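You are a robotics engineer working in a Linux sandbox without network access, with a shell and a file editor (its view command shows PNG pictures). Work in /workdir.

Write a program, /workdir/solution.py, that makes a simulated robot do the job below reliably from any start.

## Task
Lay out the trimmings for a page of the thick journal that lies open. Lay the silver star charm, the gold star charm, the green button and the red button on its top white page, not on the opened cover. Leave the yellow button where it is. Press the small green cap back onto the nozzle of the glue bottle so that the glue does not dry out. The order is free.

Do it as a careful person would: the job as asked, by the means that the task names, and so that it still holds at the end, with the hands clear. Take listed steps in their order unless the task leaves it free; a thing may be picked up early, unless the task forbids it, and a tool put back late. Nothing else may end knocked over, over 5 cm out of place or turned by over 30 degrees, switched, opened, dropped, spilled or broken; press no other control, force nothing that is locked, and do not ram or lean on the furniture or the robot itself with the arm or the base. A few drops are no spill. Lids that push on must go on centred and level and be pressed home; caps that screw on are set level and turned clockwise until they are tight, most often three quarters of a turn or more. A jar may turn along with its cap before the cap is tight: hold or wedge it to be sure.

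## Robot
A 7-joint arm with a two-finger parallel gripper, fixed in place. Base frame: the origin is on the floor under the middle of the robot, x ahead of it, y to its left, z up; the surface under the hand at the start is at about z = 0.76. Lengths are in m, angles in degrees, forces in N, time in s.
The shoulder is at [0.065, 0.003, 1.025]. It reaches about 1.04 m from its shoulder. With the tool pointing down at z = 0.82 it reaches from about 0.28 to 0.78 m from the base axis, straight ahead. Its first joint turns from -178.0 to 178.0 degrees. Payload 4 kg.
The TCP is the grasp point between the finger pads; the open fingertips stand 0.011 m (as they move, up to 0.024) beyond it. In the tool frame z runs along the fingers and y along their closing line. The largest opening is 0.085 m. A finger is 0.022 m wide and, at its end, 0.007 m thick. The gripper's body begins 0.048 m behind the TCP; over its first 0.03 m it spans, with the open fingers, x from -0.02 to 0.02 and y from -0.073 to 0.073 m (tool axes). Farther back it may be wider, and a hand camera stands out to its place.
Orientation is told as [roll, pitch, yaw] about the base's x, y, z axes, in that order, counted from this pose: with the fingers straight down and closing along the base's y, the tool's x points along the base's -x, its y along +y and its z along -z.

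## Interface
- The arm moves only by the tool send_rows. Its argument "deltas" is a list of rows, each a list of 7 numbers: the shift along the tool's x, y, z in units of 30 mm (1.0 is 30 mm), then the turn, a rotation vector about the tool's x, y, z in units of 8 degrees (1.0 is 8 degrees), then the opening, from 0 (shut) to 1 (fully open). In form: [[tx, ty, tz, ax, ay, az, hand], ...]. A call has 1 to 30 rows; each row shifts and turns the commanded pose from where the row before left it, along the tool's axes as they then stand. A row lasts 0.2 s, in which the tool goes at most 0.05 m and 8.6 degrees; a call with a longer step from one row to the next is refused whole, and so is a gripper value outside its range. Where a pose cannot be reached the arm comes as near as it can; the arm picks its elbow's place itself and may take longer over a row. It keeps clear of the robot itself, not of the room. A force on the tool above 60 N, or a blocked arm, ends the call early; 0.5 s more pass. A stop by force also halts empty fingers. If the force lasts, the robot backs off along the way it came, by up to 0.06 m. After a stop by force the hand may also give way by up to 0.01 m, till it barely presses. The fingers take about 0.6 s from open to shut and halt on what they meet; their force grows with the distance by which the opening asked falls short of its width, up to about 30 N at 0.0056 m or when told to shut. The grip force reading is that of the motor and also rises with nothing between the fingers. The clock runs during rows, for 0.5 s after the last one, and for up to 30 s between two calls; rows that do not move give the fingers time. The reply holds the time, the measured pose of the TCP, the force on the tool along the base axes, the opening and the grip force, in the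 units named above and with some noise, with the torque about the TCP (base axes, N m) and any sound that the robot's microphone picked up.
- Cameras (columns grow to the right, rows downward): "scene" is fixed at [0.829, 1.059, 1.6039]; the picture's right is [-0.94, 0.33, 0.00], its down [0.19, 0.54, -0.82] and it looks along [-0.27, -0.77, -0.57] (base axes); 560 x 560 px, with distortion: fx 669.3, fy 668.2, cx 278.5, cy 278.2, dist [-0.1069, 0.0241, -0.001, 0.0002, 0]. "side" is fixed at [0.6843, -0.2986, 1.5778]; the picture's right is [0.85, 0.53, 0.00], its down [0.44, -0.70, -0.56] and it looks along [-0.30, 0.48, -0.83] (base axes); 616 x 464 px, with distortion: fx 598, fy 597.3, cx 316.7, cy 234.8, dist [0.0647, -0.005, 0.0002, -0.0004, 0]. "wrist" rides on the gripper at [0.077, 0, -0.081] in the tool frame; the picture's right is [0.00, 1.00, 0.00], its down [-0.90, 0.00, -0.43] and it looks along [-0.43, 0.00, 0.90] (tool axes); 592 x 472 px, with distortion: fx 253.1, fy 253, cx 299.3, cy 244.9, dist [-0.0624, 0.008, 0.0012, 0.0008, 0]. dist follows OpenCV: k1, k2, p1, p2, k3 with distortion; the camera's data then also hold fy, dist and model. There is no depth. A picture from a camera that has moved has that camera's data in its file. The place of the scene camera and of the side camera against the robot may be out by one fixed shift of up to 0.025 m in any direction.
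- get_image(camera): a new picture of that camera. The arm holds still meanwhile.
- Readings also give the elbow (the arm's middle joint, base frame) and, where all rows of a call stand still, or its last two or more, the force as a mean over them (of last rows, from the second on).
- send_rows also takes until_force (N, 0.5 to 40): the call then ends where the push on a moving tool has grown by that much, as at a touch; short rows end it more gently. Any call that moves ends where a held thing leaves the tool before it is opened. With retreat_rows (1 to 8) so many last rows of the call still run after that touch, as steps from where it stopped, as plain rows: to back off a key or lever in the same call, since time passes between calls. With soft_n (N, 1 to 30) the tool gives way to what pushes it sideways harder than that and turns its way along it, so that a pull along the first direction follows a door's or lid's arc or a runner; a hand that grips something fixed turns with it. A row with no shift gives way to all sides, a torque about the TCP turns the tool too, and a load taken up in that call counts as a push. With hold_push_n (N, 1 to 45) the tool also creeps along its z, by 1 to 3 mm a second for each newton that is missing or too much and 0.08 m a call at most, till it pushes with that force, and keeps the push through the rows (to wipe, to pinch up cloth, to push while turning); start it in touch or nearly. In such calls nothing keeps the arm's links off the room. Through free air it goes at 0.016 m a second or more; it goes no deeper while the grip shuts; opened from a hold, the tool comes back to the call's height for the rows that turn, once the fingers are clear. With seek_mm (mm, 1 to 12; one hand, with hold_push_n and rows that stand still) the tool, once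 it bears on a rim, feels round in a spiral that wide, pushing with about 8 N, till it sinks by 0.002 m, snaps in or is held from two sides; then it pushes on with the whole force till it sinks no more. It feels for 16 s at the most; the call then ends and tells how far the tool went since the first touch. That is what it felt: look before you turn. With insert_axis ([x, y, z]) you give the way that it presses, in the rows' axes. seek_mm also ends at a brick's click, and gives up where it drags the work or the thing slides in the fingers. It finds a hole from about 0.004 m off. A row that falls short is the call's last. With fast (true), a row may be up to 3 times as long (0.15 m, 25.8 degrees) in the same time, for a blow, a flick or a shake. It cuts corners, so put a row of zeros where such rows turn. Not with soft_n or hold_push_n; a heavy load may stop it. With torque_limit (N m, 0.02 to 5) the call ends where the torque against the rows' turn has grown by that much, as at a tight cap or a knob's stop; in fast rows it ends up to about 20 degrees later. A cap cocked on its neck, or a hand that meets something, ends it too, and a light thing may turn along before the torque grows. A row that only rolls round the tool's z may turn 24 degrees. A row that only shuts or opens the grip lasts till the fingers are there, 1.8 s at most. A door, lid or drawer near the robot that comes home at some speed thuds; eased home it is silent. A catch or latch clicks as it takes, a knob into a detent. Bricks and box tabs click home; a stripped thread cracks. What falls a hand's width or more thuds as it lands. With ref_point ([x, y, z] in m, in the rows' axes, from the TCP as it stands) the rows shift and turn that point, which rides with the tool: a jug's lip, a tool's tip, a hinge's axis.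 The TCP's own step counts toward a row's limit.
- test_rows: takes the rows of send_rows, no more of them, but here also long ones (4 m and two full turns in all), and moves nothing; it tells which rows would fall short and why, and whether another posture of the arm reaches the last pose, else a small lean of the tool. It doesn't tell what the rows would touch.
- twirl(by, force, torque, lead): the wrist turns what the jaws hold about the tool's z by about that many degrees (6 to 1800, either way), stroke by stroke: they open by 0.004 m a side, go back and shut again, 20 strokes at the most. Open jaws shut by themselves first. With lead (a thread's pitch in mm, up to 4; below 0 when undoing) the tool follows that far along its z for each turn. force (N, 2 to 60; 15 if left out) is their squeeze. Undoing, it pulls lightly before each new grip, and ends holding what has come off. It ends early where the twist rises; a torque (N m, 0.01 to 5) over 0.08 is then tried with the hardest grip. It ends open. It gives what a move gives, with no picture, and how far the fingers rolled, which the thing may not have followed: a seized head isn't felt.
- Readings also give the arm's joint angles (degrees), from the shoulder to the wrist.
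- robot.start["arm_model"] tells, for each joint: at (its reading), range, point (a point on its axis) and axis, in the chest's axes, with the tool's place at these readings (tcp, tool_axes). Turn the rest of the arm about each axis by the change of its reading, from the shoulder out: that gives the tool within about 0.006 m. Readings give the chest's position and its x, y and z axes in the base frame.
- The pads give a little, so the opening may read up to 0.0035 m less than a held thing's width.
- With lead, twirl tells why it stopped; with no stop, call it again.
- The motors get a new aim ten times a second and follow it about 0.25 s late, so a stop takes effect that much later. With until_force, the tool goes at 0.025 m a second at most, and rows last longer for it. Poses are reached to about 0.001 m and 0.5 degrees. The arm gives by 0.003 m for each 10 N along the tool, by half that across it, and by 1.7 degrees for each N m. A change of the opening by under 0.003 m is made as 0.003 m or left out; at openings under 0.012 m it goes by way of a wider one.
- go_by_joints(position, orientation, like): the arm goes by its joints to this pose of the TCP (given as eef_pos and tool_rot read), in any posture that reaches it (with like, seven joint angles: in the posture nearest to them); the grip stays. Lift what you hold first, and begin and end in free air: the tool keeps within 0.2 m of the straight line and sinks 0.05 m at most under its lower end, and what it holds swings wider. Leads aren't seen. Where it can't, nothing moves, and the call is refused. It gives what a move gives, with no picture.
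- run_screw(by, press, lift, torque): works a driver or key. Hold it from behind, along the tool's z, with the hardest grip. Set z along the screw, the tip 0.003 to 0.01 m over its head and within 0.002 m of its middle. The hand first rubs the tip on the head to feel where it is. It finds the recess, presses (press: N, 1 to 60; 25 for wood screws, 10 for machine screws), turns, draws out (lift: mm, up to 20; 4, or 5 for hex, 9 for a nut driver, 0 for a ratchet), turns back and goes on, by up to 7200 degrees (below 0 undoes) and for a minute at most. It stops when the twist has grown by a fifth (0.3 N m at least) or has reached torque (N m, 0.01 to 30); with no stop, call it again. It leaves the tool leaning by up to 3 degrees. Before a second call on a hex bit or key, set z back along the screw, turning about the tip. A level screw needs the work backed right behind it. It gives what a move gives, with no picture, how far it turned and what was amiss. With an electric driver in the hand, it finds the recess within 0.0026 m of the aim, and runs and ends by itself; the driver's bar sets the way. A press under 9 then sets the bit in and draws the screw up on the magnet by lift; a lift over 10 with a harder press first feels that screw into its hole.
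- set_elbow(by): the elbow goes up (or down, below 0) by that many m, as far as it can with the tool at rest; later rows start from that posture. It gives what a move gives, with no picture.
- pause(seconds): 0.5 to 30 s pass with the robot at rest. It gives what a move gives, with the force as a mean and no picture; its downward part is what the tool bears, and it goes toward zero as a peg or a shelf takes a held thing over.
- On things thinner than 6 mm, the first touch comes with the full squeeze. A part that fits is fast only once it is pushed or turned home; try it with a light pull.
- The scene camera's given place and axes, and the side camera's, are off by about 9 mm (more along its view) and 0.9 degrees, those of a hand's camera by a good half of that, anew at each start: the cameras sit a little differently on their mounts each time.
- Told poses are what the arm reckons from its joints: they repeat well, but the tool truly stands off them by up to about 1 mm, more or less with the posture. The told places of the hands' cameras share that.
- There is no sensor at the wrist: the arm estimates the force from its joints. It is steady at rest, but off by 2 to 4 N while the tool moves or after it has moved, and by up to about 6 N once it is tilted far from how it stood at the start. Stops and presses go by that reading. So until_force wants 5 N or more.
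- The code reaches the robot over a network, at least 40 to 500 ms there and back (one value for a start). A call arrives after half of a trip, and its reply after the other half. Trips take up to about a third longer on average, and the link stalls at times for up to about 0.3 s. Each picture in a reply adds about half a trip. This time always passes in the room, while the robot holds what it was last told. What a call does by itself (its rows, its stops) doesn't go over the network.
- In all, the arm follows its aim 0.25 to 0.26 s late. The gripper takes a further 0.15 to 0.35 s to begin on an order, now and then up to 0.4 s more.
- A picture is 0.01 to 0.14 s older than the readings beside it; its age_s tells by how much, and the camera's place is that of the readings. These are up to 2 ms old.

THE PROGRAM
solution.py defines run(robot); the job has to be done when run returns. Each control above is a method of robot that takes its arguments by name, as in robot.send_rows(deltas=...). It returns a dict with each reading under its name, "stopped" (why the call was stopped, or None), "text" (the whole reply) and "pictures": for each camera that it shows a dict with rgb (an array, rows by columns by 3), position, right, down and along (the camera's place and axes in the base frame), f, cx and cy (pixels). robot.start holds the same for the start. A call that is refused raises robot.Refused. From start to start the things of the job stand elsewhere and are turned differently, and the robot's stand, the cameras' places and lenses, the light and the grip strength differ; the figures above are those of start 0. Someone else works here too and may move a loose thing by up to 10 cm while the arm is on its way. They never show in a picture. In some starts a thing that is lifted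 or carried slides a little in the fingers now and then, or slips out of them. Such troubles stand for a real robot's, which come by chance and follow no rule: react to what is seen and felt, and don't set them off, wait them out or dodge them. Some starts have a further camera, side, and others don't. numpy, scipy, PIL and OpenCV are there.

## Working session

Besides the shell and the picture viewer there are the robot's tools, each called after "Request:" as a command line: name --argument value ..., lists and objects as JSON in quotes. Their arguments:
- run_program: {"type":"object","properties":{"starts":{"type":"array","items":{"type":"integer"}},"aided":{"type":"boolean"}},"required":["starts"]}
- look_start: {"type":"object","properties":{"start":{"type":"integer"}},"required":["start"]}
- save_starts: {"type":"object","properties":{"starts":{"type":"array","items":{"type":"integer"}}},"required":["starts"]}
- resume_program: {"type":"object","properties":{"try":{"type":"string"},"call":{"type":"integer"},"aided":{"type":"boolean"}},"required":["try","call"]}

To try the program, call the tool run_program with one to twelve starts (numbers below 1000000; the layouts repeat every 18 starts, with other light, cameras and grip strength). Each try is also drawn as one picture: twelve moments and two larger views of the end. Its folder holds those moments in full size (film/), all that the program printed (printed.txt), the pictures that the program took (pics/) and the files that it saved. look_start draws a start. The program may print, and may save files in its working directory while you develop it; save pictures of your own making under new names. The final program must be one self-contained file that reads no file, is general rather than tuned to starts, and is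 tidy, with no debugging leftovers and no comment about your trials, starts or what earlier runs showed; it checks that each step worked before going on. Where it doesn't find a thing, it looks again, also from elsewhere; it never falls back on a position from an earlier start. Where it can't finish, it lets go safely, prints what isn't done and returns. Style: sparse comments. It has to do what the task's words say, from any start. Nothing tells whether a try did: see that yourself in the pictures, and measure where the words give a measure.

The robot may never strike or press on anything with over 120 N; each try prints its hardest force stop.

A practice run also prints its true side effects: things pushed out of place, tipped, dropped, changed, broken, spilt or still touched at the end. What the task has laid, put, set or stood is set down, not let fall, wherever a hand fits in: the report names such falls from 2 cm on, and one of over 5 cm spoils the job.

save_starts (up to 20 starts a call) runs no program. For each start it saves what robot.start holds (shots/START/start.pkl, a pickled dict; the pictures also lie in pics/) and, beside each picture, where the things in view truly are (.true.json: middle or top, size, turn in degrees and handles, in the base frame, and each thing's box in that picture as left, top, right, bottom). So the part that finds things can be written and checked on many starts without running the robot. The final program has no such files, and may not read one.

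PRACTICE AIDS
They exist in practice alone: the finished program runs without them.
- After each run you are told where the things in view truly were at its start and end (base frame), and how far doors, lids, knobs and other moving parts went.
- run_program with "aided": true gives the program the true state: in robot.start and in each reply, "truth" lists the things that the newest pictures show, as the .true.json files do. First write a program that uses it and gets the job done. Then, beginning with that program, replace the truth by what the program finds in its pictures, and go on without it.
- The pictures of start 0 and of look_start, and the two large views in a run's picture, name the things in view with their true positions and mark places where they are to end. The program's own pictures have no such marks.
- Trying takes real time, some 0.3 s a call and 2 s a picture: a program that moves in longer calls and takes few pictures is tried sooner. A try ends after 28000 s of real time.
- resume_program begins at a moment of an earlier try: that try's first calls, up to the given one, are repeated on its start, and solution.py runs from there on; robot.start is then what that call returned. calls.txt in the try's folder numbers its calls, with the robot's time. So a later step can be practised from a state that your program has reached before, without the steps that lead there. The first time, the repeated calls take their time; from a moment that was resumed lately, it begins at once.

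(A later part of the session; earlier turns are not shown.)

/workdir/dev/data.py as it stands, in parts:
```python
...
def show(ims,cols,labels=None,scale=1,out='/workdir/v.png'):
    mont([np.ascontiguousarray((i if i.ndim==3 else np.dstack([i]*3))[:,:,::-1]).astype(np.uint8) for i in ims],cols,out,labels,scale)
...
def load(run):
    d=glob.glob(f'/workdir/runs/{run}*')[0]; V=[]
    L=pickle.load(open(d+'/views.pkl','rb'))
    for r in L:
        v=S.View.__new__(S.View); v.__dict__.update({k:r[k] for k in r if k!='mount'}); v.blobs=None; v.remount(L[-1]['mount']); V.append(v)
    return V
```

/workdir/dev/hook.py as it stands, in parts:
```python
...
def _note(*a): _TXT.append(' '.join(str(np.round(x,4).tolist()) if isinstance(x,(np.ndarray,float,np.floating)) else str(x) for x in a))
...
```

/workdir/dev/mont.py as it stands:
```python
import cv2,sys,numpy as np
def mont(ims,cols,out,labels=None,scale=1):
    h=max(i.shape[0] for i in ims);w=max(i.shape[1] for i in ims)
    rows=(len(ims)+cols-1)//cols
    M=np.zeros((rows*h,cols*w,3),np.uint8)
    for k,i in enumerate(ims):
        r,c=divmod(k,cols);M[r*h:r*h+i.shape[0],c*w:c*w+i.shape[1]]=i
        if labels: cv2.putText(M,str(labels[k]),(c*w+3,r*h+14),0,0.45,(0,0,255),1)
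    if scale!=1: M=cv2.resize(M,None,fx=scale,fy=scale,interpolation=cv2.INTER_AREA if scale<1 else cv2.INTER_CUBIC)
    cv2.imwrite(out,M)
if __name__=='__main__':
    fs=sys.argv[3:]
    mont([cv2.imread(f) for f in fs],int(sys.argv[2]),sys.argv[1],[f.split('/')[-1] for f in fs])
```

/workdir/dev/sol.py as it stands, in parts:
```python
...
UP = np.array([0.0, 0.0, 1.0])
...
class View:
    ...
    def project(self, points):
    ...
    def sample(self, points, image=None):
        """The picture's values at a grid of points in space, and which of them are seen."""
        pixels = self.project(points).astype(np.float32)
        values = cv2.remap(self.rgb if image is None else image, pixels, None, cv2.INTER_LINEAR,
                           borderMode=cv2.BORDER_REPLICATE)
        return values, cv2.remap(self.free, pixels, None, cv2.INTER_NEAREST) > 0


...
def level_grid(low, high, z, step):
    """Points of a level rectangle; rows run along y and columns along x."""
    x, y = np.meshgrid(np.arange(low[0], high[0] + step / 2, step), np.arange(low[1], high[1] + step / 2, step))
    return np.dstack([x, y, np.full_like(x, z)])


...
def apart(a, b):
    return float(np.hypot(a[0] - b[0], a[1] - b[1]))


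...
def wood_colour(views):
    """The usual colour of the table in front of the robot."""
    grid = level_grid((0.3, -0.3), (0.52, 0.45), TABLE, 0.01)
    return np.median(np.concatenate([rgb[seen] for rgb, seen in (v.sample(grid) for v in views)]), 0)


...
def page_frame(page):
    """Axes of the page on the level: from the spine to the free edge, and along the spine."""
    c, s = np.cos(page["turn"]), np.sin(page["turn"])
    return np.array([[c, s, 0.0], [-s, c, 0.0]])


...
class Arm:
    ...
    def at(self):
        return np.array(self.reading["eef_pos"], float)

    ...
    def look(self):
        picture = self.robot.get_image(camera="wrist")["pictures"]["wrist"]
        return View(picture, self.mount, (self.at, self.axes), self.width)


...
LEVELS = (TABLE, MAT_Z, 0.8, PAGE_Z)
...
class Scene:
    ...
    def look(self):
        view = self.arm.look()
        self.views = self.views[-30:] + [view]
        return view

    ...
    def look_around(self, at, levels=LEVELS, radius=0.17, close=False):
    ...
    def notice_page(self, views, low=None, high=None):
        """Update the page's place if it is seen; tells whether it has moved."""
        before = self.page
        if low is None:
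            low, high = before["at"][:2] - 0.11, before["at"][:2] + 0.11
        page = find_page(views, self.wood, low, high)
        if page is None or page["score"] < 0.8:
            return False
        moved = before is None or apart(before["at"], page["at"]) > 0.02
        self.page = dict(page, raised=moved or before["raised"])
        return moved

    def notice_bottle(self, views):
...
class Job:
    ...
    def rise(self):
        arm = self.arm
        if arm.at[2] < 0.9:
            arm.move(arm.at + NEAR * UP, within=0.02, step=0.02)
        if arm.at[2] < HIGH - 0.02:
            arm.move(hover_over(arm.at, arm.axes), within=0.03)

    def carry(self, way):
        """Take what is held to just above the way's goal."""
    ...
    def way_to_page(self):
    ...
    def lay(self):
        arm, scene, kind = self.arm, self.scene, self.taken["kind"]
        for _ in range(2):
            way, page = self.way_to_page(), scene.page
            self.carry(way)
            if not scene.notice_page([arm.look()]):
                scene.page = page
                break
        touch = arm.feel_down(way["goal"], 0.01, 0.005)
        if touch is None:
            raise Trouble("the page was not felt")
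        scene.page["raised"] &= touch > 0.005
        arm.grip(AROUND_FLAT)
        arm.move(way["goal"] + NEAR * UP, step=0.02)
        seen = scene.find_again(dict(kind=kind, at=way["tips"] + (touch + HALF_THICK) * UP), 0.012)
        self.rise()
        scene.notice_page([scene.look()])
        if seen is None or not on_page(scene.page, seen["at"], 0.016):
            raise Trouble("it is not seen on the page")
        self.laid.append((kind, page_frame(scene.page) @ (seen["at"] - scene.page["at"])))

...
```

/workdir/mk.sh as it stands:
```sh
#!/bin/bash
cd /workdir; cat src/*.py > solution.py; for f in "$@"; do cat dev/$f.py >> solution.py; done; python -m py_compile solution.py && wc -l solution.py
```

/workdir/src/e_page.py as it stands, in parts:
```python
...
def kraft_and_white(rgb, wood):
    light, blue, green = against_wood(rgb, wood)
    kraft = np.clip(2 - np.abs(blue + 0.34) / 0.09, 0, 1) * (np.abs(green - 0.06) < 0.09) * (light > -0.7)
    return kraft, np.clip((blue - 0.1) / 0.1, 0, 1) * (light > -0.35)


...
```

Request:
run_program --starts '[44,45,46,47,49,50]'

```text
start 44: the program ran to its end; ended at 1080 s after 451 calls; force stops 0; side effects: none; picture: runs/027_start44/film.png
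truly, at the start (base frame, m): star charm middle [0.356, 0.018, 0.761], turned -156.0 degrees; journal's first page top [0.667, 0.243, 0.833], turned 71.0 degrees; button middle [0.297, -0.058, 0.762], turned -116.0 degrees; button middle [0.484, 0.055, 0.762], turned -70.0 degrees; star charm middle [0.412, 0.165, 0.761], turned 86.0 degrees; glue bottle middle [0.35, 0.279, 0.845], turned -154.0 degrees; first journal insert middle [0.665, 0.237, 0.827], turned to 9.9 degrees (shut 0.0, open 180.0); second journal insert middle [0.665, 0.241, 0.806], turned to -0.0 degrees (shut 0.0, open 175.0); third journal insert middle [0.665, 0.244, 0.794], turned to -0.0 degrees (shut 0.0, open 160.0); journal cover middle [0.626, 0.131, 0.801], turned to 190.0 degrees (shut 0.0, open 190.0); journal middle [0.671, 0.24, 0.78], turned 56.0 degrees; seahorse chipboard shape middle [0.61, 0.049, 0.775], turned -90.0 degrees; lighthouse chipboard shape middle [0.612, 0.02, 0.775], turned -90.0 degrees; eraser middle [0.57, 0.55, 0.766], turned -70.0 degrees; sailing boat chipboard shape middle [0.598, -0.017, 0.775], turned -90.0 degrees; jellyfish chipboard shape middle [0.705, 0.042, 0.775], turned -90.0 degrees
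truly, at the end (base frame, m): star charm middle [0.68, 0.267, 0.824], turned -147.0 degrees; journal's first page top [0.668, 0.246, 0.822], turned 71.0 degrees; button middle [0.68, 0.266, 0.831], turned -114.0 degrees; button middle [0.68, 0.267, 0.827], turned -60.0 degrees; star charm middle [0.614, 0.234, 0.824], turned 93.0 degrees; glue bottle middle [0.349, 0.279, 0.845], turned -154.0 degrees; glue cap middle [0.349, 0.279, 0.922], turned -71.0 degrees; journal cover middle [0.625, 0.13, 0.81], turned to 190.0 degrees (shut 0.0, open 190.0); seahorse chipboard shape middle [0.61, 0.049, 0.775], turned -90.0 degrees; lighthouse chipboard shape middle [0.612, 0.02, 0.775], turned -90.0 degrees; sailing boat chipboard shape middle [0.598, -0.017, 0.775], turned -90.0 degrees; first journal insert middle [0.666, 0.239, 0.817], turned to -0.0 degrees (shut 0.0, open 180.0); kelp chipboard shape middle [0.6, -0.061, 0.775], turned -90.0 degrees; second journal insert middle [0.665, 0.241, 0.806], turned to -0.0 degrees (shut 0.0, open 175.0); third journal insert middle [0.665, 0.244, 0.794], turned to -0.0 degrees (shut 0.0, open 160.0); journal middle [0.671, 0.24, 0.78], turned 56.0 degrees
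truly, parts that move: first journal insert turns from 0 (shut) to 180 (open) degrees: 9.9 at the start, -0 to 9.9 on the way, -0 at the end; second journal insert turns from 0 (shut) to 175 (open) degrees: -0 at the start, -0 to -0 on the way, -0 at the end; third journal insert turns from 0 (shut) to 160 (open) degrees: -0 at the start, -0 to -0 on the way, -0 at the end; journal cover turns from 0 (shut) to 190 (open) degrees: 190 at the start, 190 to 190 on the way, 190 at the end; trinket box lid turns from 0 (shut) to 110 (open) degrees: -0 at the start, -0 to -0 on the way, -0 at the end; stapler arm turns from 0 (shut) to 7 (open) degrees: -0 at the start, -0 to -0 on the way, -0 at the end
star: it was not found
star: it was not found
green button: it was not found
green button: it was not found
star: it was not found
star: it was not found
green button: it was not found
star: it was not found
star: it was not found
not done: star, green button

start 45: the program ran to its end; ended at 362 s after 195 calls; force stops 0; side effects: none; picture: runs/027_start45/film.png
truly, at the start (base frame, m): star charm middle [0.411, 0.026, 0.761], turned 120.0 degrees; journal's first page top [0.766, 0.179, 0.822], turned -151.0 degrees; button middle [0.577, 0.209, 0.762], turned -20.0 degrees; button middle [0.503, -0.179, 0.762], turned -91.0 degrees; star charm middle [0.372, -0.012, 0.761], turned 61.0 degrees; glue bottle middle [0.39, 0.357, 0.845], turned -166.0 degrees; button middle [0.535, -0.013, 0.762], turned -90.0 degrees; kelp chipboard shape middle [0.65, -0.161, 0.775], turned -90.0 degrees; sailing boat chipboard shape middle [0.648, -0.117, 0.775], turned -90.0 degrees; lighthouse chipboard shape middle [0.662, -0.08, 0.775], turned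 -90.0 degrees; seahorse chipboard shape middle [0.66, -0.051, 0.775], turned -90.0 degrees; starfish sticker middle [0.671, -0.242, 0.774], its own corners [[0.651, -0.216, 0.774], [0.651, -0.268, 0.774], [0.701, -0.268, 0.774], [0.701, -0.217, 0.774]], 100% lying open; kelp sticker middle [0.643, -0.304, 0.774], its own corners [[0.629, -0.275, 0.774], [0.629, -0.332, 0.774], [0.657, -0.332, 0.774], [0.657, -0.275, 0.774]], 100% lying open; fair winds sticker middle [0.676, -0.304, 0.774], its own corners [[0.664, -0.275, 0.774], [0.664, -0.332, 0.774], [0.688, -0.332, 0.774], [0.688, -0.275, 0.774]], 100% lying open; glue cap middle [0.47, 0.137, 0.771], turned -90.0 degrees
truly, at the end (base frame, m): star charm middle [0.728, 0.209, 0.824], turned 123.0 degrees; journal's first page top [0.766, 0.179, 0.822], turned -151.0 degrees; button middle [0.786, 0.191, 0.824], turned -19.0 degrees; button middle [0.763, 0.231, 0.824], turned -62.0 degrees; star charm middle [0.77, 0.12, 0.824], turned 144.0 degrees; glue bottle middle [0.389, 0.357, 0.845], turned -166.0 degrees; glue cap middle [0.389, 0.357, 0.922], turned -49.0 degrees; button middle [0.535, -0.013, 0.762], turned -90.0 degrees; seahorse chipboard shape middle [0.66, -0.051, 0.775], turned -90.0 degrees; lighthouse chipboard shape middle [0.662, -0.08, 0.775], turned -90.0 degrees; sailing boat chipboard shape middle [0.648, -0.117, 0.775], turned -90.0 degrees; first journal insert middle [0.771, 0.183, 0.817], turned to -0.0 degrees (shut 0.0, open 180.0); second journal insert middle [0.771, 0.181, 0.806], turned to -0.0 degrees (shut 0.0, open 175.0); third journal insert middle [0.769, 0.179, 0.794], turned to -0.0 degrees (shut 0.0, open 160.0); journal middle [0.767, 0.186, 0.78], turned -167.0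 degrees; kelp chipboard shape middle [0.65, -0.161, 0.775], turned -90.0 degrees
truly, parts that move: first journal insert turns from 0 (shut) to 180 (open) degrees: -0 at the start, -0 to -0 on the way, -0 at the end; second journal insert turns from 0 (shut) to 175 (open) degrees: -0 at the start, -0 to -0 on the way, -0 at the end; third journal insert turns from 0 (shut) to 160 (open) degrees: -0 at the start, -0 to -0 on the way, -0 at the end; journal cover turns from 0 (shut) to 190 (open) degrees: 186.4 at the start, 186.4 to 186.4 on the way, 186.4 at the end; trinket box lid turns from 0 (shut) to 110 (open) degrees: -0 at the start, -0 to -0 on the way, -0 at the end
star: it was not caught
done

start 46: the program ran to its end; ended at 357 s after 172 calls; force stops 0; side effects: none; picture: runs/027_start46/film.png
truly, at the start (base frame, m): star charm middle [0.516, 0.265, 0.761], turned 97.0 degrees; journal's first page top [0.716, 0.124, 0.835], turned -74.0 degrees; button middle [0.342, 0.013, 0.762], turned -34.0 degrees; button middle [0.456, 0.089, 0.762], turned 45.0 degrees; star charm middle [0.472, 0.367, 0.761], turned 61.0 degrees; glue bottle middle [0.466, 0.453, 0.845], turned -146.0 degrees; button middle [0.485, 0.103, 0.762], turned -90.0 degrees; seahorse chipboard shape middle [0.61, -0.001, 0.775], turned -90.0 degrees; glue cap middle [0.42, 0.253, 0.771], turned -90.0 degrees; sailing boat chipboard shape middle [0.598, -0.067, 0.775], turned -90.0 degrees; lighthouse chipboard shape middle [0.612, -0.03, 0.775], turned -90.0 degrees; kelp chipboard shape middle [0.6, -0.111, 0.775], turned -90.0 degrees
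truly, at the end (base frame, m): star charm middle [0.679, 0.092, 0.824], turned 92.0 degrees; journal's first page top [0.716, 0.121, 0.822], turned -74.0 degrees; button middle [0.723, 0.101, 0.824], turned -36.0 degrees; button middle [0.71, 0.144, 0.824], turned 58.0 degrees; star charm middle [0.665, 0.136, 0.824], turned 61.0 degrees; glue bottle middle [0.466, 0.453, 0.845], turned -146.0 degrees; button middle [0.485, 0.103, 0.762], turned -90.0 degrees; seahorse chipboard shape middle [0.61, -0.001, 0.775], turned -90.0 degrees; lighthouse chipboard shape middle [0.612, -0.03, 0.775], turned -90.0 degrees; first journal insert middle [0.714, 0.127, 0.817], turned to -0.0 degrees (shut 0.0, open 180.0); sailing boat chipboard shape middle [0.598, -0.067, 0.775], turned -90.0 degrees; second journal insert middle [0.716, 0.126, 0.806], turned to -0.0 degrees (shut 0.0, open 175.0); journal cover middle [0.687, 0.24, 0.81], turned to 190.0 degrees (shut 0.0, open 190.0); third journal insert middle [0.718, 0.124, 0.794], turned to -0.0 degrees (shut 0.0, open 160.0); glue cap middle [0.466, 0.453, 0.922], turned -96.0 degrees; kelp chipboard shape middle [0.6, -0.111, 0.775], turned -90.0 degrees
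truly, parts that move: first journal insert turns from 0 (shut) to 180 (open) degrees: 11.5 at the start, -0 to 11.5 on the way, -0 at the end; second journal insert turns from 0 (shut) to 175 (open) degrees: -0 at the start, -0 to -0 on the way, -0 at the end; third journal insert turns from 0 (shut) to 160 (open) degrees: -0 at the start, -0 to -0 on the way, -0 at the end; journal cover turns from 0 (shut) to 190 (open) degrees: 190 at the start, 190 to 190 on the way, 190 at the end; trinket box lid turns from 0 (shut) to 110 (open) degrees: -0 at the start, -0 to -0 on the way, -0 at the end
star: it slipped from the fingers
star: it is not seen on the page
done

start 47: the program ran to its end; ended at 219 s after 132 calls; force stops 0; side effects: none; picture: runs/027_start47/film.png
truly, at the start (base frame, m): star charm middle [0.487, -0.212, 0.761], turned 43.0 degrees; journal's first page top [0.759, 0.235, 0.835], turned 104.0 degrees; button middle [0.495, -0.302, 0.762], turned -10.0 degrees; button middle [0.381, -0.037, 0.762], turned -130.0 degrees; star charm middle [0.437, 0.024, 0.761], turned 143.0 degrees; glue bottle middle [0.395, 0.164, 0.845], turned 180.0 degrees; glue cap middle [0.47, -0.073, 0.771], turned -90.0 degrees; sailing boat chipboard shape middle [0.648, -0.067, 0.775], turned -90.0 degrees; seahorse chipboard shape middle [0.66, -0.001, 0.775], turned -90.0 degrees; lighthouse chipboard shape middle [0.662, -0.03, 0.775], turned -90.0 degrees; kelp chipboard shape middle [0.65, -0.111, 0.775], turned -90.0 degrees; button middle [0.535, -0.223, 0.762], turned -90.0 degrees; starfish sticker middle [0.671, -0.192, 0.774], its own corners [[0.651, -0.166, 0.774], [0.651, -0.218, 0.774], [0.701, -0.218, 0.774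], [0.701, -0.167, 0.774]], 100% lying open; kelp sticker middle [0.643, -0.254, 0.774], its own corners [[0.629, -0.225, 0.774], [0.629, -0.282, 0.774], [0.657, -0.282, 0.774], [0.657, -0.225, 0.774]], 100% lying open; jellyfish chipboard shape middle [0.755, -0.008, 0.775], turned -90.0 degrees; fair winds sticker middle [0.676, -0.254, 0.774], its own corners [[0.664, -0.225, 0.774], [0.664, -0.282, 0.774], [0.688, -0.282, 0.774], [0.688, -0.225, 0.774]], 100% lying open
truly, at the end (base frame, m): star charm middle [0.709, 0.246, 0.824], turned 37.0 degrees; journal's first page top [0.758, 0.238, 0.822], turned 104.0 degrees; button middle [0.766, 0.214, 0.824], turned -12.0 degrees; button middle [0.831, 0.233, 0.824], turned -137.0 degrees; star charm middle [0.72, 0.202, 0.824], turned 144.0 degrees; glue bottle middle [0.395, 0.164, 0.845], turned 179.0 degrees; glue cap middle [0.395, 0.164, 0.922], turned -79.0 degrees; seahorse chipboard shape middle [0.66, -0.001, 0.775], turned -90.0 degrees; lighthouse chipboard shape middle [0.662, -0.03, 0.775], turned -90.0 degrees; sailing boat chipboard shape middle [0.648, -0.067, 0.775], turned -90.0 degrees; kelp chipboard shape middle [0.65, -0.111, 0.775], turned -90.0 degrees; first journal insert middle [0.76, 0.232, 0.817], turned to -0.0 degrees (shut 0.0, open 180.0); journal cover middle [0.785, 0.118, 0.81], turned to 190.0 degrees (shut 0.0, open 190.0); second journal insert middle [0.758, 0.232, 0.806], turned to -0.0 degrees (shut 0.0, open 175.0); third journal insert middle [0.757, 0.235, 0.794], turned to -0.0 degrees (shut 0.0, open 160.0); jellyfish chipboard shape middle [0.755, -0.008, 0.775], turned -90.0 degrees
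truly, parts that move: first journal insert turns from 0 (shut) to 180 (open) degrees: 11.3 at the start, -0 to 11.3 on the way, -0 at the end; second journal insert turns from 0 (shut) to 175 (open) degrees: -0 at the start, -0 to -0 on the way, -0 at the end; journal cover turns from 0 (shut) to 190 (open) degrees: 190 at the start, 190 to 190 on the way, 190 at the end; third journal insert turns from 0 (shut) to 160 (open) degrees: -0 at the start, -0 to -0 on the way, -0 at the end; trinket box lid turns from 0 (shut) to 110 (open) degrees: -0 at the start, -0 to -0 on the way, -0 at the end
done

start 49: the program ran to its end; ended at 261 s after 145 calls; force stops 0; side effects: none; picture: runs/027_start49/film.png
truly, at the start (base frame, m): star charm middle [0.353, 0.157, 0.761], turned 173.0 degrees; journal's first page top [0.743, 0.196, 0.835], turned 5.0 degrees; button middle [0.352, 0.031, 0.762], turned -14.0 degrees; button middle [0.511, -0.233, 0.762], turned 143.0 degrees; star charm middle [0.522, -0.145, 0.761], turned 4.0 degrees; glue bottle middle [0.377, 0.304, 0.845], turned -48.0 degrees; journal cover middle [0.624, 0.189, 0.799], turned to 190.0 degrees (shut 0.0, open 190.0); eraser middle [0.57, 0.45, 0.766], turned -70.0 degrees
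truly, at the end (base frame, m): star charm middle [0.721, 0.196, 0.824], turned 174.0 degrees; journal's first page top [0.746, 0.196, 0.822], turned 5.0 degrees; button middle [0.772, 0.149, 0.824], turned -17.0 degrees; button middle [0.718, 0.24, 0.824], turned 145.0 degrees; star charm middle [0.722, 0.147, 0.824], turned -1.0 degrees; glue bottle middle [0.377, 0.304, 0.845], turned -47.0 degrees; glue cap middle [0.377, 0.304, 0.922], turned -23.0 degrees; journal cover middle [0.623, 0.189, 0.81], turned to 190.0 degrees (shut 0.0, open 190.0); seahorse chipboard shape middle [0.61, -0.051, 0.775], turned -90.0 degrees; lighthouse chipboard shape middle [0.612, -0.08, 0.775], turned -90.0 degrees; sailing boat chipboard shape middle [0.598, -0.117, 0.775], turned -90.0 degrees; first journal insert middle [0.74, 0.195, 0.817], turned to -0.0 degrees (shut 0.0, open 180.0); second journal insert middle [0.74, 0.197, 0.806], turned to -0.0 degrees (shut 0.0, open 175.0); button middle [0.485, -0.174, 0.762], turned -90.0 degrees; third journal insert middle [0.743, 0.198, 0.794], turned to -0.0 degrees (shut 0.0, open 160.0); kelp chipboard shape middle [0.6, -0.16, 0.775], turned -90.0 degrees
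truly, parts that move: journal cover turns from 0 (shut) to 190 (open) degrees: 190 at the start, 190 to 190 on the way, 190 at the end; first journal insert turns from 0 (shut) to 180 (open) degrees: 11.3 at the start, -0 to 11.3 on the way, -0 at the end; second journal insert turns from 0 (shut) to 175 (open) degrees: -0 at the start, -0 to -0 on the way, -0 at the end; third journal insert turns from 0 (shut) to 160 (open) degrees: -0 at the start, -0 to -0 on the way, -0 at the end; trinket box lid turns from 0 (shut) to 110 (open) degrees: -0 at the start, -0 to -0 on the way, -0 at the end
done

start 50: the program ran to its end; ended at 495 s after 256 calls; force stops 0; side effects: none; picture: runs/027_start50/film.png
truly, at the start (base frame, m): star charm middle [0.502, 0.536, 0.761], turned -68.0 degrees; journal's first page top [0.772, 0.237, 0.836], turned -49.0 degrees; button middle [0.407, 0.318, 0.762], turned 81.0 degrees; button middle [0.489, 0.325, 0.762], turned 121.0 degrees; star charm middle [0.554, 0.122, 0.761], turned -134.0 degrees; glue bottle middle [0.567, 0.403, 0.845], turned 125.0 degrees
truly, at the end (base frame, m): star charm middle [0.806, 0.229, 0.824], turned -78.0 degrees; journal's first page top [0.775, 0.235, 0.822], turned -49.0 degrees; button middle [0.794, 0.285, 0.824], turned 106.0 degrees; button middle [0.755, 0.188, 0.824], turned 50.0 degrees; star charm middle [0.721, 0.222, 0.824], turned -136.0 degrees; glue bottle middle [0.568, 0.403, 0.845], turned 125.0 degrees; button middle [0.585, 0.122, 0.762], turned -90.0 degrees; glue cap middle [0.568, 0.403, 0.922], turned -173.0 degrees; seahorse chipboard shape middle [0.71, 0.049, 0.775], turned -90.0 degrees; sailing boat chipboard shape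 middle [0.698, -0.017, 0.775], turned -90.0 degrees; lighthouse chipboard shape middle [0.712, 0.02, 0.775], turned -90.0 degrees; kelp chipboard shape middle [0.7, -0.061, 0.775], turned -90.0 degrees; journal cover middle [0.696, 0.33, 0.81], turned to 190.0 degrees (shut 0.0, open 190.0); first journal insert middle [0.77, 0.24, 0.817], turned to -0.0 degrees (shut 0.0, open 180.0); second journal insert middle [0.772, 0.24, 0.806], turned to -0.0 degrees (shut 0.0, open 175.0); third journal insert middle [0.775, 0.238, 0.794], turned to -0.0 degrees (shut 0.0, open 160.0)
truly, parts that move: first journal insert turns from 0 (shut) to 180 (open) degrees: 11.9 at the start, -0 to 11.9 on the way, -0 at the end; second journal insert turns from 0 (shut) to 175 (open) degrees: -0 at the start, -0 to -0 on the way, -0 at the end; journal cover turns from 0 (shut) to 190 (open) degrees: 190 at the start, 190 to 190 on the way, 190 at the end; third journal insert turns from 0 (shut) to 160 (open) degrees: -0 at the start, -0 to -0 on the way, -0 at the end; trinket box lid turns from 0 (shut) to 110 (open) degrees: -0 at the start, -0 to -0 on the way, -0 at the end
star: it slipped from the fingers
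star: it was not caught
cap: it slipped from the fingers
star: it was not caught
done
```

```bash
cd /workdir && cat > dev/x_stop.py <<'E'

class _Stop(Exception): pass
_cp=Job.check_page
def _check(self):
    _cp(self); raise _Stop()
Job.check_page=_check
_w2p=Job.way_to_page
def _w(self):
    r=_w2p(self); _note('  SPOT',r['tips'],'laid',[(k[:3],s.round(3).tolist()) for k,s in self.laid],'lost',self.lost); return r
Job.way_to_page=_w
E
./mk.sh hook x_stop
```

```text
1443 solution.py
```

Request:
run_program --starts '[44]'

```text
start 44: the program ran to its end; ended at 219 s after 135 calls; force stops 0; side effects: none; picture: runs/028_start44/film.png
truly, at the start (base frame, m): star charm middle [0.356, 0.018, 0.761], turned -156.0 degrees; journal's first page top [0.667, 0.243, 0.833], turned 71.0 degrees; button middle [0.297, -0.058, 0.762], turned -116.0 degrees; button middle [0.484, 0.055, 0.762], turned -70.0 degrees; star charm middle [0.412, 0.165, 0.761], turned 86.0 degrees; glue bottle middle [0.35, 0.279, 0.845], turned -154.0 degrees; first journal insert middle [0.665, 0.237, 0.827], turned to 9.9 degrees (shut 0.0, open 180.0); second journal insert middle [0.665, 0.241, 0.806], turned to -0.0 degrees (shut 0.0, open 175.0); third journal insert middle [0.665, 0.244, 0.794], turned to -0.0 degrees (shut 0.0, open 160.0); journal cover middle [0.626, 0.131, 0.801], turned to 190.0 degrees (shut 0.0, open 190.0); journal middle [0.671, 0.24, 0.78], turned 56.0 degrees; seahorse chipboard shape middle [0.61, 0.049, 0.775], turned -90.0 degrees; lighthouse chipboard shape middle [0.612, 0.02, 0.775], turned -90.0 degrees; eraser middle [0.57, 0.55, 0.766], turned -70.0 degrees; sailing boat chipboard shape middle [0.598, -0.017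, 0.775], turned -90.0 degrees; jellyfish chipboard shape middle [0.705, 0.042, 0.775], turned -90.0 degrees
truly, at the end (base frame, m): star charm middle [0.681, 0.265, 0.824], turned -149.0 degrees; journal's first page top [0.668, 0.246, 0.822], turned 71.0 degrees; button middle [0.68, 0.265, 0.831], turned -115.0 degrees; button middle [0.68, 0.266, 0.827], turned -59.0 degrees; star charm middle [0.616, 0.235, 0.824], turned 94.0 degrees; glue bottle middle [0.35, 0.279, 0.845], turned -154.0 degrees; first journal insert middle [0.666, 0.239, 0.817], turned to -0.0 degrees (shut 0.0, open 180.0); second journal insert middle [0.665, 0.241, 0.806], turned to -0.0 degrees (shut 0.0, open 175.0); third journal insert middle [0.665, 0.244, 0.794], turned to -0.0 degrees (shut 0.0, open 160.0); journal cover middle [0.626, 0.13, 0.81], turned to 190.0 degrees (shut 0.0, open 190.0); journal middle [0.671, 0.24, 0.78], turned 56.0 degrees; glue cap middle [0.35, 0.279, 0.922], turned -68.0 degrees; seahorse chipboard shape middle [0.61, 0.049, 0.775], turned -90.0 degrees; jellyfish chipboard shape middle [0.705, 0.042, 0.775], turned -90.0 degrees; lighthouse chipboard shape middle [0.612, 0.02, 0.775], turned -90.0 degrees; chipboard backing board middle [0.717, -0.002, 0.773], turned -90.0 degrees
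truly, parts that move: first journal insert turns from 0 (shut) to 180 (open) degrees: 9.9 at the start, -0 to 9.9 on the way, -0 at the end; second journal insert turns from 0 (shut) to 175 (open) degrees: -0 at the start, -0 to -0 on the way, -0 at the end; third journal insert turns from 0 (shut) to 160 (open) degrees: -0 at the start, -0 to -0 on the way, -0 at the end; journal cover turns from 0 (shut) to 190 (open) degrees: 190 at the start, 190 to 190 on the way, 190 at the end; trinket box lid turns from 0 (shut) to 110 (open) degrees: -0 at the start, -0 to -0 on the way, -0 at the end
e "solution.py", line 1430, in run
    try: _run(robot)
         ~~~~^^^^^^^
  File "solution.py", line 1392, in run
    job.work()
    ~~~~~~~~^^
  File "solution.py", line 1379, in work
    self.check_page()
    ~~~~~~~~~~~~~~~^^
  File "solution.py", line 1438, in _check
    _cp(self); raise _Stop()
               ^^^^^^^^^^^^^
<run_path>._Stop
```

```bash
cd /workdir && grep -E "SPOT|^page|again|DONE lay|stock|look [0-9]+$" runs/028_start44/log.txt | tail -n +11 | cut -c1-230
```

```text
   look 10
page 8.8s True ([0.6656, 0.2426, 0.822], 71, 0.96)
stock 29.0s yel[0.485, -0.211, 0.762]0.93 gre[0.484, 0.055, 0.762]0.91 red[0.297, -0.058, 0.762]0.89 sta[0.412, 0.164, 0.762]0.83 sta[0.356, 0.019, 0.762]0.79 cap[0.42, -0.062, 0.77]0.93 bottle [0.3495, 0.279, 0.8988]
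   look 11
   look 12
  again star ([-1.0, -0.8, 0.0], 0.9)
  SPOT [0.6146, 0.2355, 0.822] laid [] lost {}
   look 13
page 0.7s False ([0.6682, 0.2425, 0.822], 71, 0.96)
   look 14
  again star ([-0.2, -1.2, 0.0], 0.88)
   look 15
page 0.8s False ([0.6665, 0.2446, 0.822], 71, 0.96)
DONE lay ['star'] False
   look 16
   look 17
  again star ([-0.8, -0.2, 0.0], 0.95)
  SPOT [0.6303, 0.2811, 0.822] laid [('sta', [-0.026, 0.046])] lost {}
   look 18
page 0.5s True ([0.7161, 0.23, 0.822], 72, 0.89)
  SPOT [0.6795, 0.2661, 0.822] laid [('sta', [-0.026, 0.046])] lost {}
   look 19
page 0.8s False ([0.7161, 0.23, 0.822], 72, 0.89)
   look 20
  again star ([1.4, 0.4, 0.0], 0.94)
   look 21
page 0.9s True ([0.6661, 0.2442, 0.822], 71, 0.97)
DONE lay ['star', 'star'] False
   look 22
   look 23
  again green button ([-0.3, -0.3, 0.0], 0.95)
  SPOT [0.6299, 0.2807, 0.822] laid [('sta', [-0.026, 0.046]), ('sta', [0.026, -0.007])] lost {}
   look 24
page 0.8s True ([0.7151, 0.2299, 0.822], 71, 0.91)
  SPOT [0.6788, 0.2663, 0.822] laid [('sta', [-0.026, 0.046]), ('sta', [0.026, -0.007])] lost {}
   look 25
page 0.9s False ([0.7151, 0.2299, 0.822], 71, 0.91)
   look 26
  again green button ([0.7, -0.4, 0.0], 0.87)
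   look 27
page 1.0s True ([0.6662, 0.2448, 0.822], 71, 0.95)
DONE lay ['star', 'star', 'green button'] False
   look 28
   look 29
  again red button ([-0.1, -0.2, 0.0], 0.97)
  SPOT [0.63, 0.2813, 0.822] laid [('sta', [-0.026, 0.046]), ('sta', [0.026, -0.007]), ('gre', [0.024, -0.006])] lost {}
   look 30
page 0.7s True ([0.7152, 0.2298, 0.822], 72, 0.82)
  SPOT [0.6786, 0.2659, 0.822] laid [('sta', [-0.026, 0.046]), ('sta', [0.026, -0.007]), ('gre', [0.024, -0.006])] lost {}
   look 31
page 0.7s False ([0.7152, 0.2298, 0.822], 72, 0.82)
   look 32
  again red button ([0.7, -0.2, 0.0], 0.92)
   look 33
page 0.9s True ([0.6662, 0.2442, 0.822], 71, 0.96)
DONE lay ['star', 'star', 'green button', 'red button'] False
   look 34
   look 35
  again cap ([0.3, -0.1, 0.0], 0.94)
   look 36
   look 37
   look 38
   look 39
   look 40
page 0.8s False ([0.666, 0.2444, 0.822], 71, 0.95)
stock 1.3s yel[0.485, -0.211, 0.762]0.93 red[0.679, 0.266, 0.832]0.92 sta[0.615, 0.235, 0.824]0.82 bottle [0.3485, 0.2794, 0.9117]
```

```bash
cd /workdir/dev && cat > t_p.py <<'E'
from data import *
V=load('028_start44')
ims=[]
true=dict(at=np.array([0.666,0.2444,0.822]),turn=np.radians(71)); false=dict(at=np.array([0.7161,0.23,0.822]),turn=np.radians(72))
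for i in (13,18,19,21):
    v=V[i]; im=v.rgb.copy()
    for p,c in((true,(0,200,0)),(false,(255,0,0))):
        for us,ws in(((-0.056,0.056),(-0.086,0.086)),((-0.1,-0.063),(-0.096,0.096))):
            q=np.array([[us[0],ws[0]],[us[1],ws[0]],[us[1],ws[1]],[us[0],ws[1]],[us[0],ws[0]]])
            q=np.concatenate([np.linspace(a,b,10) for a,b in zip(q,q[1:])])
            cv2.polylines(im,[v.project(p['at']+q@S.page_frame(p)).round().astype(np.int32)],False,c,1)
    ims.append(im); print(i,v.at)
show(ims,2,scale=0.8)
E
python t_p.py
```

```text
13 [0.6913 0.245  0.9715]
18 [0.7071 0.2929 0.9539]
19 [0.7555 0.2885 0.9811]
21 [0.7084 0.2676 1.1428]
```

View /workdir/v.png

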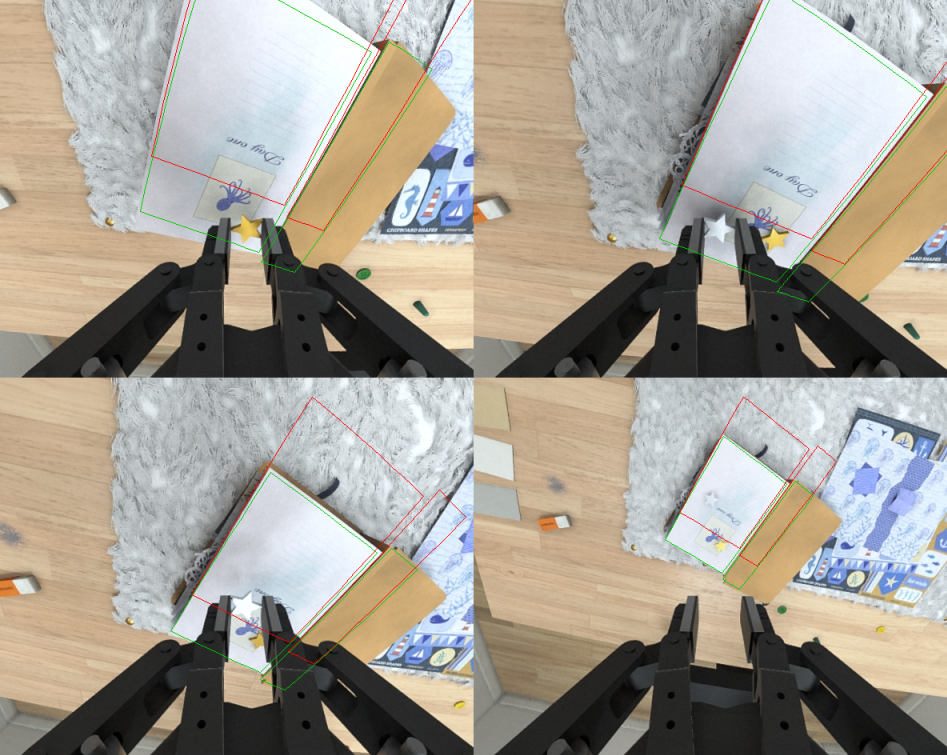

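```bash
cd /workdir/dev && cat > t_p2.py <<'E'
from data import *
import re,ast
rows=[]
for d in sorted(glob.glob('/workdir/runs/0[12]*')):
    if not os.path.exists(d+'/views.pkl') or not os.path.exists(d+'/log.txt'): continue
    L=open(d+'/log.txt').read().split('\n'); P=[]; last=None; prev=''
    for l in L:
        m=re.match(r'\s+look (\d+)',l)
        if m: last=int(m[1])
        m=re.match(r'page \S+ (\w+) \(\[([^\]]*)\], (-?\d+), ([\d.]+)',l)
        if m: P.append((last,m[1]=='True',np.array(eval(m[2])),int(m[3]),float(m[4])))
    if len(P)<3: continue
    try: V=load(os.path.basename(d))
    except Exception as e: continue
    wood=S.wood_colour(V[:11])
    med=np.median([p[2] for p in P if V[p[0]].at[2]>1.05],0)
    for k,p in enumerate(P[1:],1):
        v=V[p[0]]; v._free=None
        rows.append(dict(run=os.path.basename(d),i=p[0],close=v.at[2]<1.03,moved=p[1],err=S.apart(p[2],med),v=v,wood=wood,page=dict(at=med,turn=np.radians(P[0][3])),before=dict(at=P[k-1][2],turn=np.radians(P[k-1][3]))))
pickle.dump(rows,open('pg.pkl','wb'))
for c in (True,False):
    e=np.array([r['err'] for r in rows if r['close']==c]); print('close',c,len(e),np.percentile(e,[50,90,99,100]))
print([(r['run'],r['i'],r['close'],round(r['err'],3)) for r in rows if r['err']>0.008])
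print(len({r['run'] for r in rows}))
E
python t_p2.py
```

```text
close True 61 [0.0021 0.0066 0.052  0.052 ]
close False 158 [0.0006 0.0026 0.0037 0.0042]
[('028_start44', 18, np.True_, 0.052), ('028_start44', 19, np.True_, 0.052), ('028_start44', 24, np.True_, 0.051), ('028_start44', 25, np.True_, 0.051), ('028_start44', 30, np.True_, 0.051), ('028_start44', 31, np.True_, 0.051)]
19
```

```bash
cd /workdir && cat >> src/e_page.py <<'E'


def page_misfit(view, wood, page):
    """How much of the kraft cover a view shows missing beside the page, or lying where none should be."""
    strip = level_grid((-0.095, -0.13), (-0.02, 0.13), 0, 0.002)
    u, w = strip[:, :, 0], np.abs(strip[:, :, 1])
    points = page["at"] + strip[:, :, :2] @ page_frame(page) + np.minimum(0.024 + 0.36 * u, 0)[:, :, None] * UP
    rgb, seen = view.sample(points)
    kraft = kraft_and_white(rgb, wood)[0] > 0.5
    parts = [((u < -0.072) & (w < 0.086), ~kraft), ((u < -0.072) & (w > 0.11), kraft), ((u > -0.048) & (w < 0.08), kraft)]
    return sum((where & wrong & seen).sum() for where, wrong in parts) / max(((u < -0.072) & seen).sum(), 200)
E
cd dev; cat > t_p3.py <<'E'
from data import *
rows=[r for r in pickle.load(open('pg.pkl','rb')) if r['close']]
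def sh(p,du,dw): return dict(p,at=p['at']+np.array([du,dw])@S.page_frame(p))
for du,dw in ((0,0),(0.005,0),(-0.005,0),(0,0.006),(0,-0.006),(0.02,0),(-0.02,0),(0,0.025),(0,-0.025),(0,0.04),(0,-0.04),(0,0.08),(0,-0.08),(0.06,0),(-0.06,0)):
    m=np.array([S.page_misfit(r['v'],r['wood'],sh(r['page'],du,dw)) for r in rows])
    print(du,dw,np.percentile(m,[0,10,25,50,75,90,100]).round(3), (m>0.06).mean().round(2))
m=np.array([S.page_misfit(r['v'],r['wood'],r['page']) for r in rows])
print([(rows[i]['run'],rows[i]['i'],m[i].round(3)) for i in np.argsort(-m)[:6]])
E
python t_p3.py
```

```text
0 0 [0.    0.    0.    0.003 0.013 0.022 0.73 ] 0.07
0.005 0 [0.    0.    0.    0.002 0.013 0.025 0.735] 0.07
-0.005 0 [0.    0.    0.    0.001 0.01  0.028 0.715] 0.07
0 0.006 [0.    0.    0.    0.003 0.013 0.024 0.712] 0.05
0 -0.006 [0.    0.    0.    0.004 0.016 0.034 0.753] 0.07
0.02 0 [0.2   0.282 0.321 0.413 0.471 0.632 0.804] 1.0
-0.02 0 [0.064 0.108 0.132 0.179 0.229 0.275 0.671] 1.0
0 0.025 [0.    0.05  0.061 0.088 0.123 0.174 0.673] 0.75
0 -0.025 [0.    0.052 0.084 0.125 0.165 0.268 0.795] 0.87
0 0.04 [0.    0.101 0.132 0.183 0.237 0.31  0.633] 0.93
0 -0.04 [0.    0.121 0.156 0.197 0.265 0.328 0.787] 0.92
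0 0.08 [0.    0.14  0.189 0.34  0.452 0.562 0.751] 0.9
0 -0.08 [0.    0.129 0.271 0.351 0.446 0.635 0.839] 0.92
0.06 0 [0.493 0.564 0.643 0.68  0.727 0.78  0.927] 1.0
-0.06 0 [0.025 0.35  0.656 0.975 1.247 1.877 5.3  ] 0.95
[('020_start1', 18, np.float64(0.73)), ('020_start1', 78, np.float64(0.723)), ('020_start1', 43, np.float64(0.651)), ('011_start4', 23, np.float64(0.062)), ('011_start4', 33, np.float64(0.025)), ('020_start12', 78, np.float64(0.022))]
```

```bash
cd /workdir/dev && cat > t_p4.py <<'E'
from data import *
rows=[r for r in pickle.load(open('pg.pkl','rb')) if r['close']]
def sh(p,du,dw): return dict(p,at=p['at']+np.array([du,dw])@S.page_frame(p))
m=np.array([S.page_misfit(r['v'],r['wood'],r['page']) for r in rows])
m2=np.array([min(S.page_misfit(r['v'],r['wood'],sh(r['page'],0,d)) for d in(-0.04,0.04)) for r in rows])
ims=[];lab=[]
for i in [np.argsort(-m)[k] for k in (0,2,3)]+list(np.argsort(m2)[:3]):
    r=rows[i]; v=r['v']; im=v.rgb.copy(); p=r['page']
    k=S.kraft_and_white(im,r['wood'])[0]>0.5; im[k&(np.indices(k.shape).sum(0)%6==0)]=(255,0,255)
    for us,ws in(((-0.056,0.056),(-0.086,0.086)),((-0.095,-0.072),(-0.096,0.096))):
        q=np.array([[us[0],ws[0]],[us[1],ws[0]],[us[1],ws[1]],[us[0],ws[1]],[us[0],ws[0]]])
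        q=np.concatenate([np.linspace(a,b,10) for a,b in zip(q,q[1:])])
        cv2.polylines(im,[v.project(p['at']+q@S.page_frame(p)).round().astype(np.int32)],False,(0,160,0),1)
    ims.append(im); lab.append(f"{r['run']} {r['i']} {m[i]:.2f} {m2[i]:.2f}")
show(ims,3,lab,scale=0.65)
E
python t_p4.py
```

```text
(no output)
```

View /workdir/v.png

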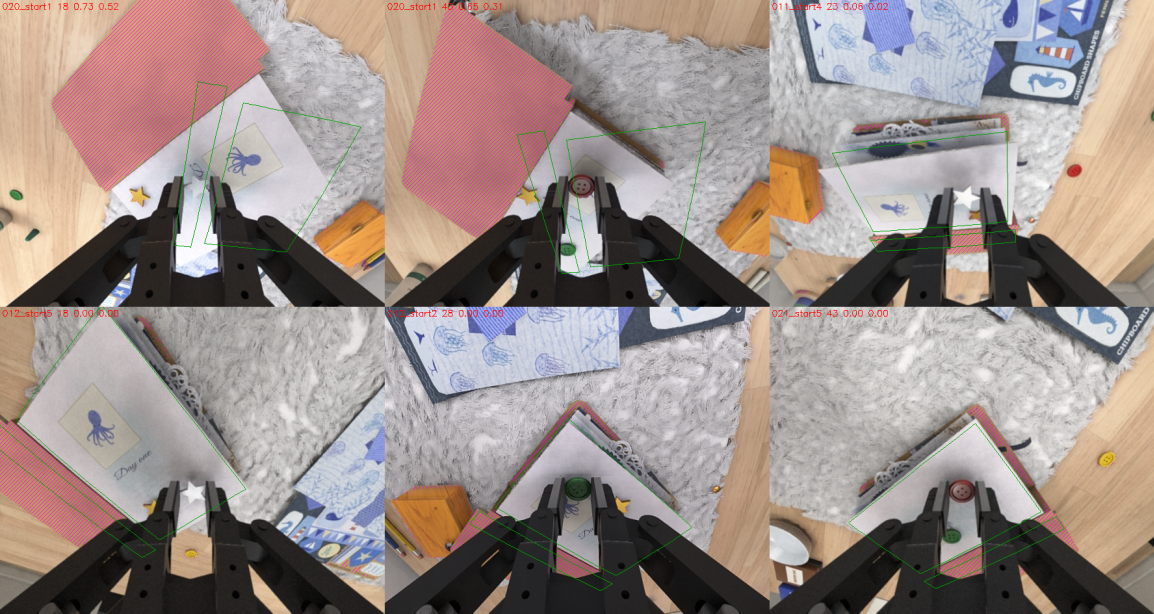

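```bash
cd /workdir && sed -i "s|d=glob.glob(f'/workdir/runs/{run}\*')\[0\]|d=sorted(glob.glob(f'/workdir/runs/{run}*'))[0]|" dev/data.py && python - <<'E'
def sub(f,a,b):
    f='src/'+f+'.py'; s=open(f).read(); assert s.count(a)==1,(f,a,s.count(a)); open(f,'w').write(s.replace(a,b))
sub('e_page','''    parts = [((u < -0.072) & (w < 0.086), ~kraft), ((u < -0.072) & (w > 0.11), kraft), ((u > -0.048) & (w < 0.08), kraft)]
    return sum((where & wrong & seen).sum() for where, wrong in parts) / max(((u < -0.072) & seen).sum(), 200)
''','''    beside, sheet = u < -0.072, (u > -0.048) & (w < 0.08)
    wrong = np.where(kraft, sheet | beside & (w > 0.11), beside & (w < 0.086))
    return (wrong & seen).sum() / max((beside & seen).sum(), 200)
''')
sub('h_scene','''        """Update the page's place if it is seen; tells whether it has moved."""
''','''        """Update the page's place from views of the whole journal; tells whether it was seen."""
''')
sub('h_scene','''        self.page = dict(page, raised=moved or before["raised"])
        return moved
''','''        if before is None or not moved or max(page_misfit(view, self.wood, before) for view in views) > 0.04:
            self.page = dict(page, raised=moved or before["raised"])
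        return True
''')
sub('i_job','''        for _ in range(2):
            way, page = self.way_to_page(), scene.page
            self.carry(way)
            if not scene.notice_page([arm.look()]):
                scene.page = page
                break
''','''        way = self.way_to_page()
        self.carry(way)
        # A close view can show that the journal has moved, but not where to.
        if page_misfit(arm.look(), scene.wood, scene.page) > 0.08:
            self.rise()
            if not scene.notice_page([scene.look()]):
                scene.look_around(scene.page["at"], LEVELS[-1:])
            way = self.way_to_page()
            self.carry(way)
''')
E
grep -n "notice_page" src/*.py; cd dev; python t_p2.py | tail -4 | cut -c1-300; python t_p3.py | sed -n '1,5p;10,11p;16p'; python - <<'E'
from data import *
rows=[r for r in pickle.load(open('pg.pkl','rb')) if not r['close']]
def sh(p,du,dw): return dict(p,at=p['at']+np.array([du,dw])@S.page_frame(p))
for du,dw in ((0,0),(0.02,0),(-0.02,0),(0,0.022),(0,-0.022),(0,0.04),(0,-0.04)):
    m=np.array([S.page_misfit(r['v'],r['wood'],sh(r['page'],du,dw)) for r in rows])
    print('high',du,dw,np.percentile(m,[0,10,25,50,75,90,100]).round(3), (m>0.04).mean().round(2))
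E
```

```text
src/h_scene.py:41:        self.notice_page(views, *AREA)
src/h_scene.py:60:            self.notice_page(views)
src/h_scene.py:64:    def notice_page(self, views, low=None, high=None):
src/i_job.py:228:            if not scene.notice_page([scene.look()]):
src/i_job.py:240:        scene.notice_page([scene.look()])
close True 62 [0.0021 0.0065 0.052  0.052 ]
close False 157 [0.0006 0.0026 0.0037 0.0042]
[('028_start44', 18, np.True_, 0.052), ('028_start44', 19, np.True_, 0.052), ('028_start44', 24, np.True_, 0.051), ('028_start44', 25, np.True_, 0.051), ('028_start44', 30, np.True_, 0.051), ('028_start44', 31, np.True_, 0.051)]
19
0 0 [0.    0.    0.    0.002 0.012 0.016 0.062] 0.02
0.005 0 [0.    0.    0.    0.002 0.012 0.016 0.063] 0.02
-0.005 0 [0.    0.    0.    0.001 0.007 0.018 0.071] 0.02
0 0.006 [0.    0.    0.    0.003 0.01  0.017 0.06 ] 0.0
0 -0.006 [0.    0.    0.    0.004 0.016 0.026 0.064] 0.02
0 0.04 [0.    0.081 0.129 0.182 0.218 0.29  0.6  ] 0.92
0 -0.04 [0.    0.08  0.156 0.195 0.261 0.287 0.466] 0.9
[('011_start4', 23, np.float64(0.062)), ('011_start4', 33, np.float64(0.025)), ('020_start12', 78, np.float64(0.022)), ('011_start4', 28, np.float64(0.022)), ('019_start1', 18, np.float64(0.022)), ('020_start1', 18, np.float64(0.017))]
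high 0 0 [0.    0.    0.    0.    0.005 0.008 0.013] 0.0
high 0.02 0 [0.159 0.232 0.274 0.296 0.333 0.375 0.446] 1.0
high -0.02 0 [0.079 0.12  0.141 0.153 0.159 0.182 0.292] 1.0
high 0 0.022 [0.026 0.039 0.046 0.053 0.07  0.093 0.117] 0.89
high 0 -0.022 [0.041 0.066 0.075 0.099 0.11  0.12  0.151] 1.0
high 0 0.04 [0.106 0.154 0.163 0.172 0.183 0.196 0.241] 1.0
high 0 -0.04 [0.108 0.175 0.191 0.199 0.208 0.221 0.29 ] 1.0
```

```bash
cd /workdir && python - <<'E'
def sub(f,a,b):
    f='src/'+f+'.py'; s=open(f).read(); assert s.count(a)==1,(f,a,s.count(a)); open(f,'w').write(s.replace(a,b))
sub('h_scene','''        if before is None or not moved or max(page_misfit(view, self.wood, before) for view in views) > 0.04:
            self.page''','''        doubtful = moved and before and all(page_misfit(view, self.wood, before) < 0.025 for view in views)
        if not doubtful:
            self.page''')
E
cat > dev/x_page.py <<'E'

_lay=Job.lay
def _l(self):
    if len(self.laid)==2 and abs(self.scene.bottle[0]-0.35)<0.003 and not getattr(self,'_x',0):
        self._x=1; p=self.scene.page; self.scene.page=dict(p,at=p['at']+np.array([0.02,-0.045])@page_frame(p)); _note('CORRUPT')
    return _lay(self)
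Job.lay=_l
_pm=page_misfit
def page_misfit(*a):
    r=_pm(*a); _note('  misfit',float(r)); return r
E
./mk.sh hook x_page
```

```text
1460 solution.py
```

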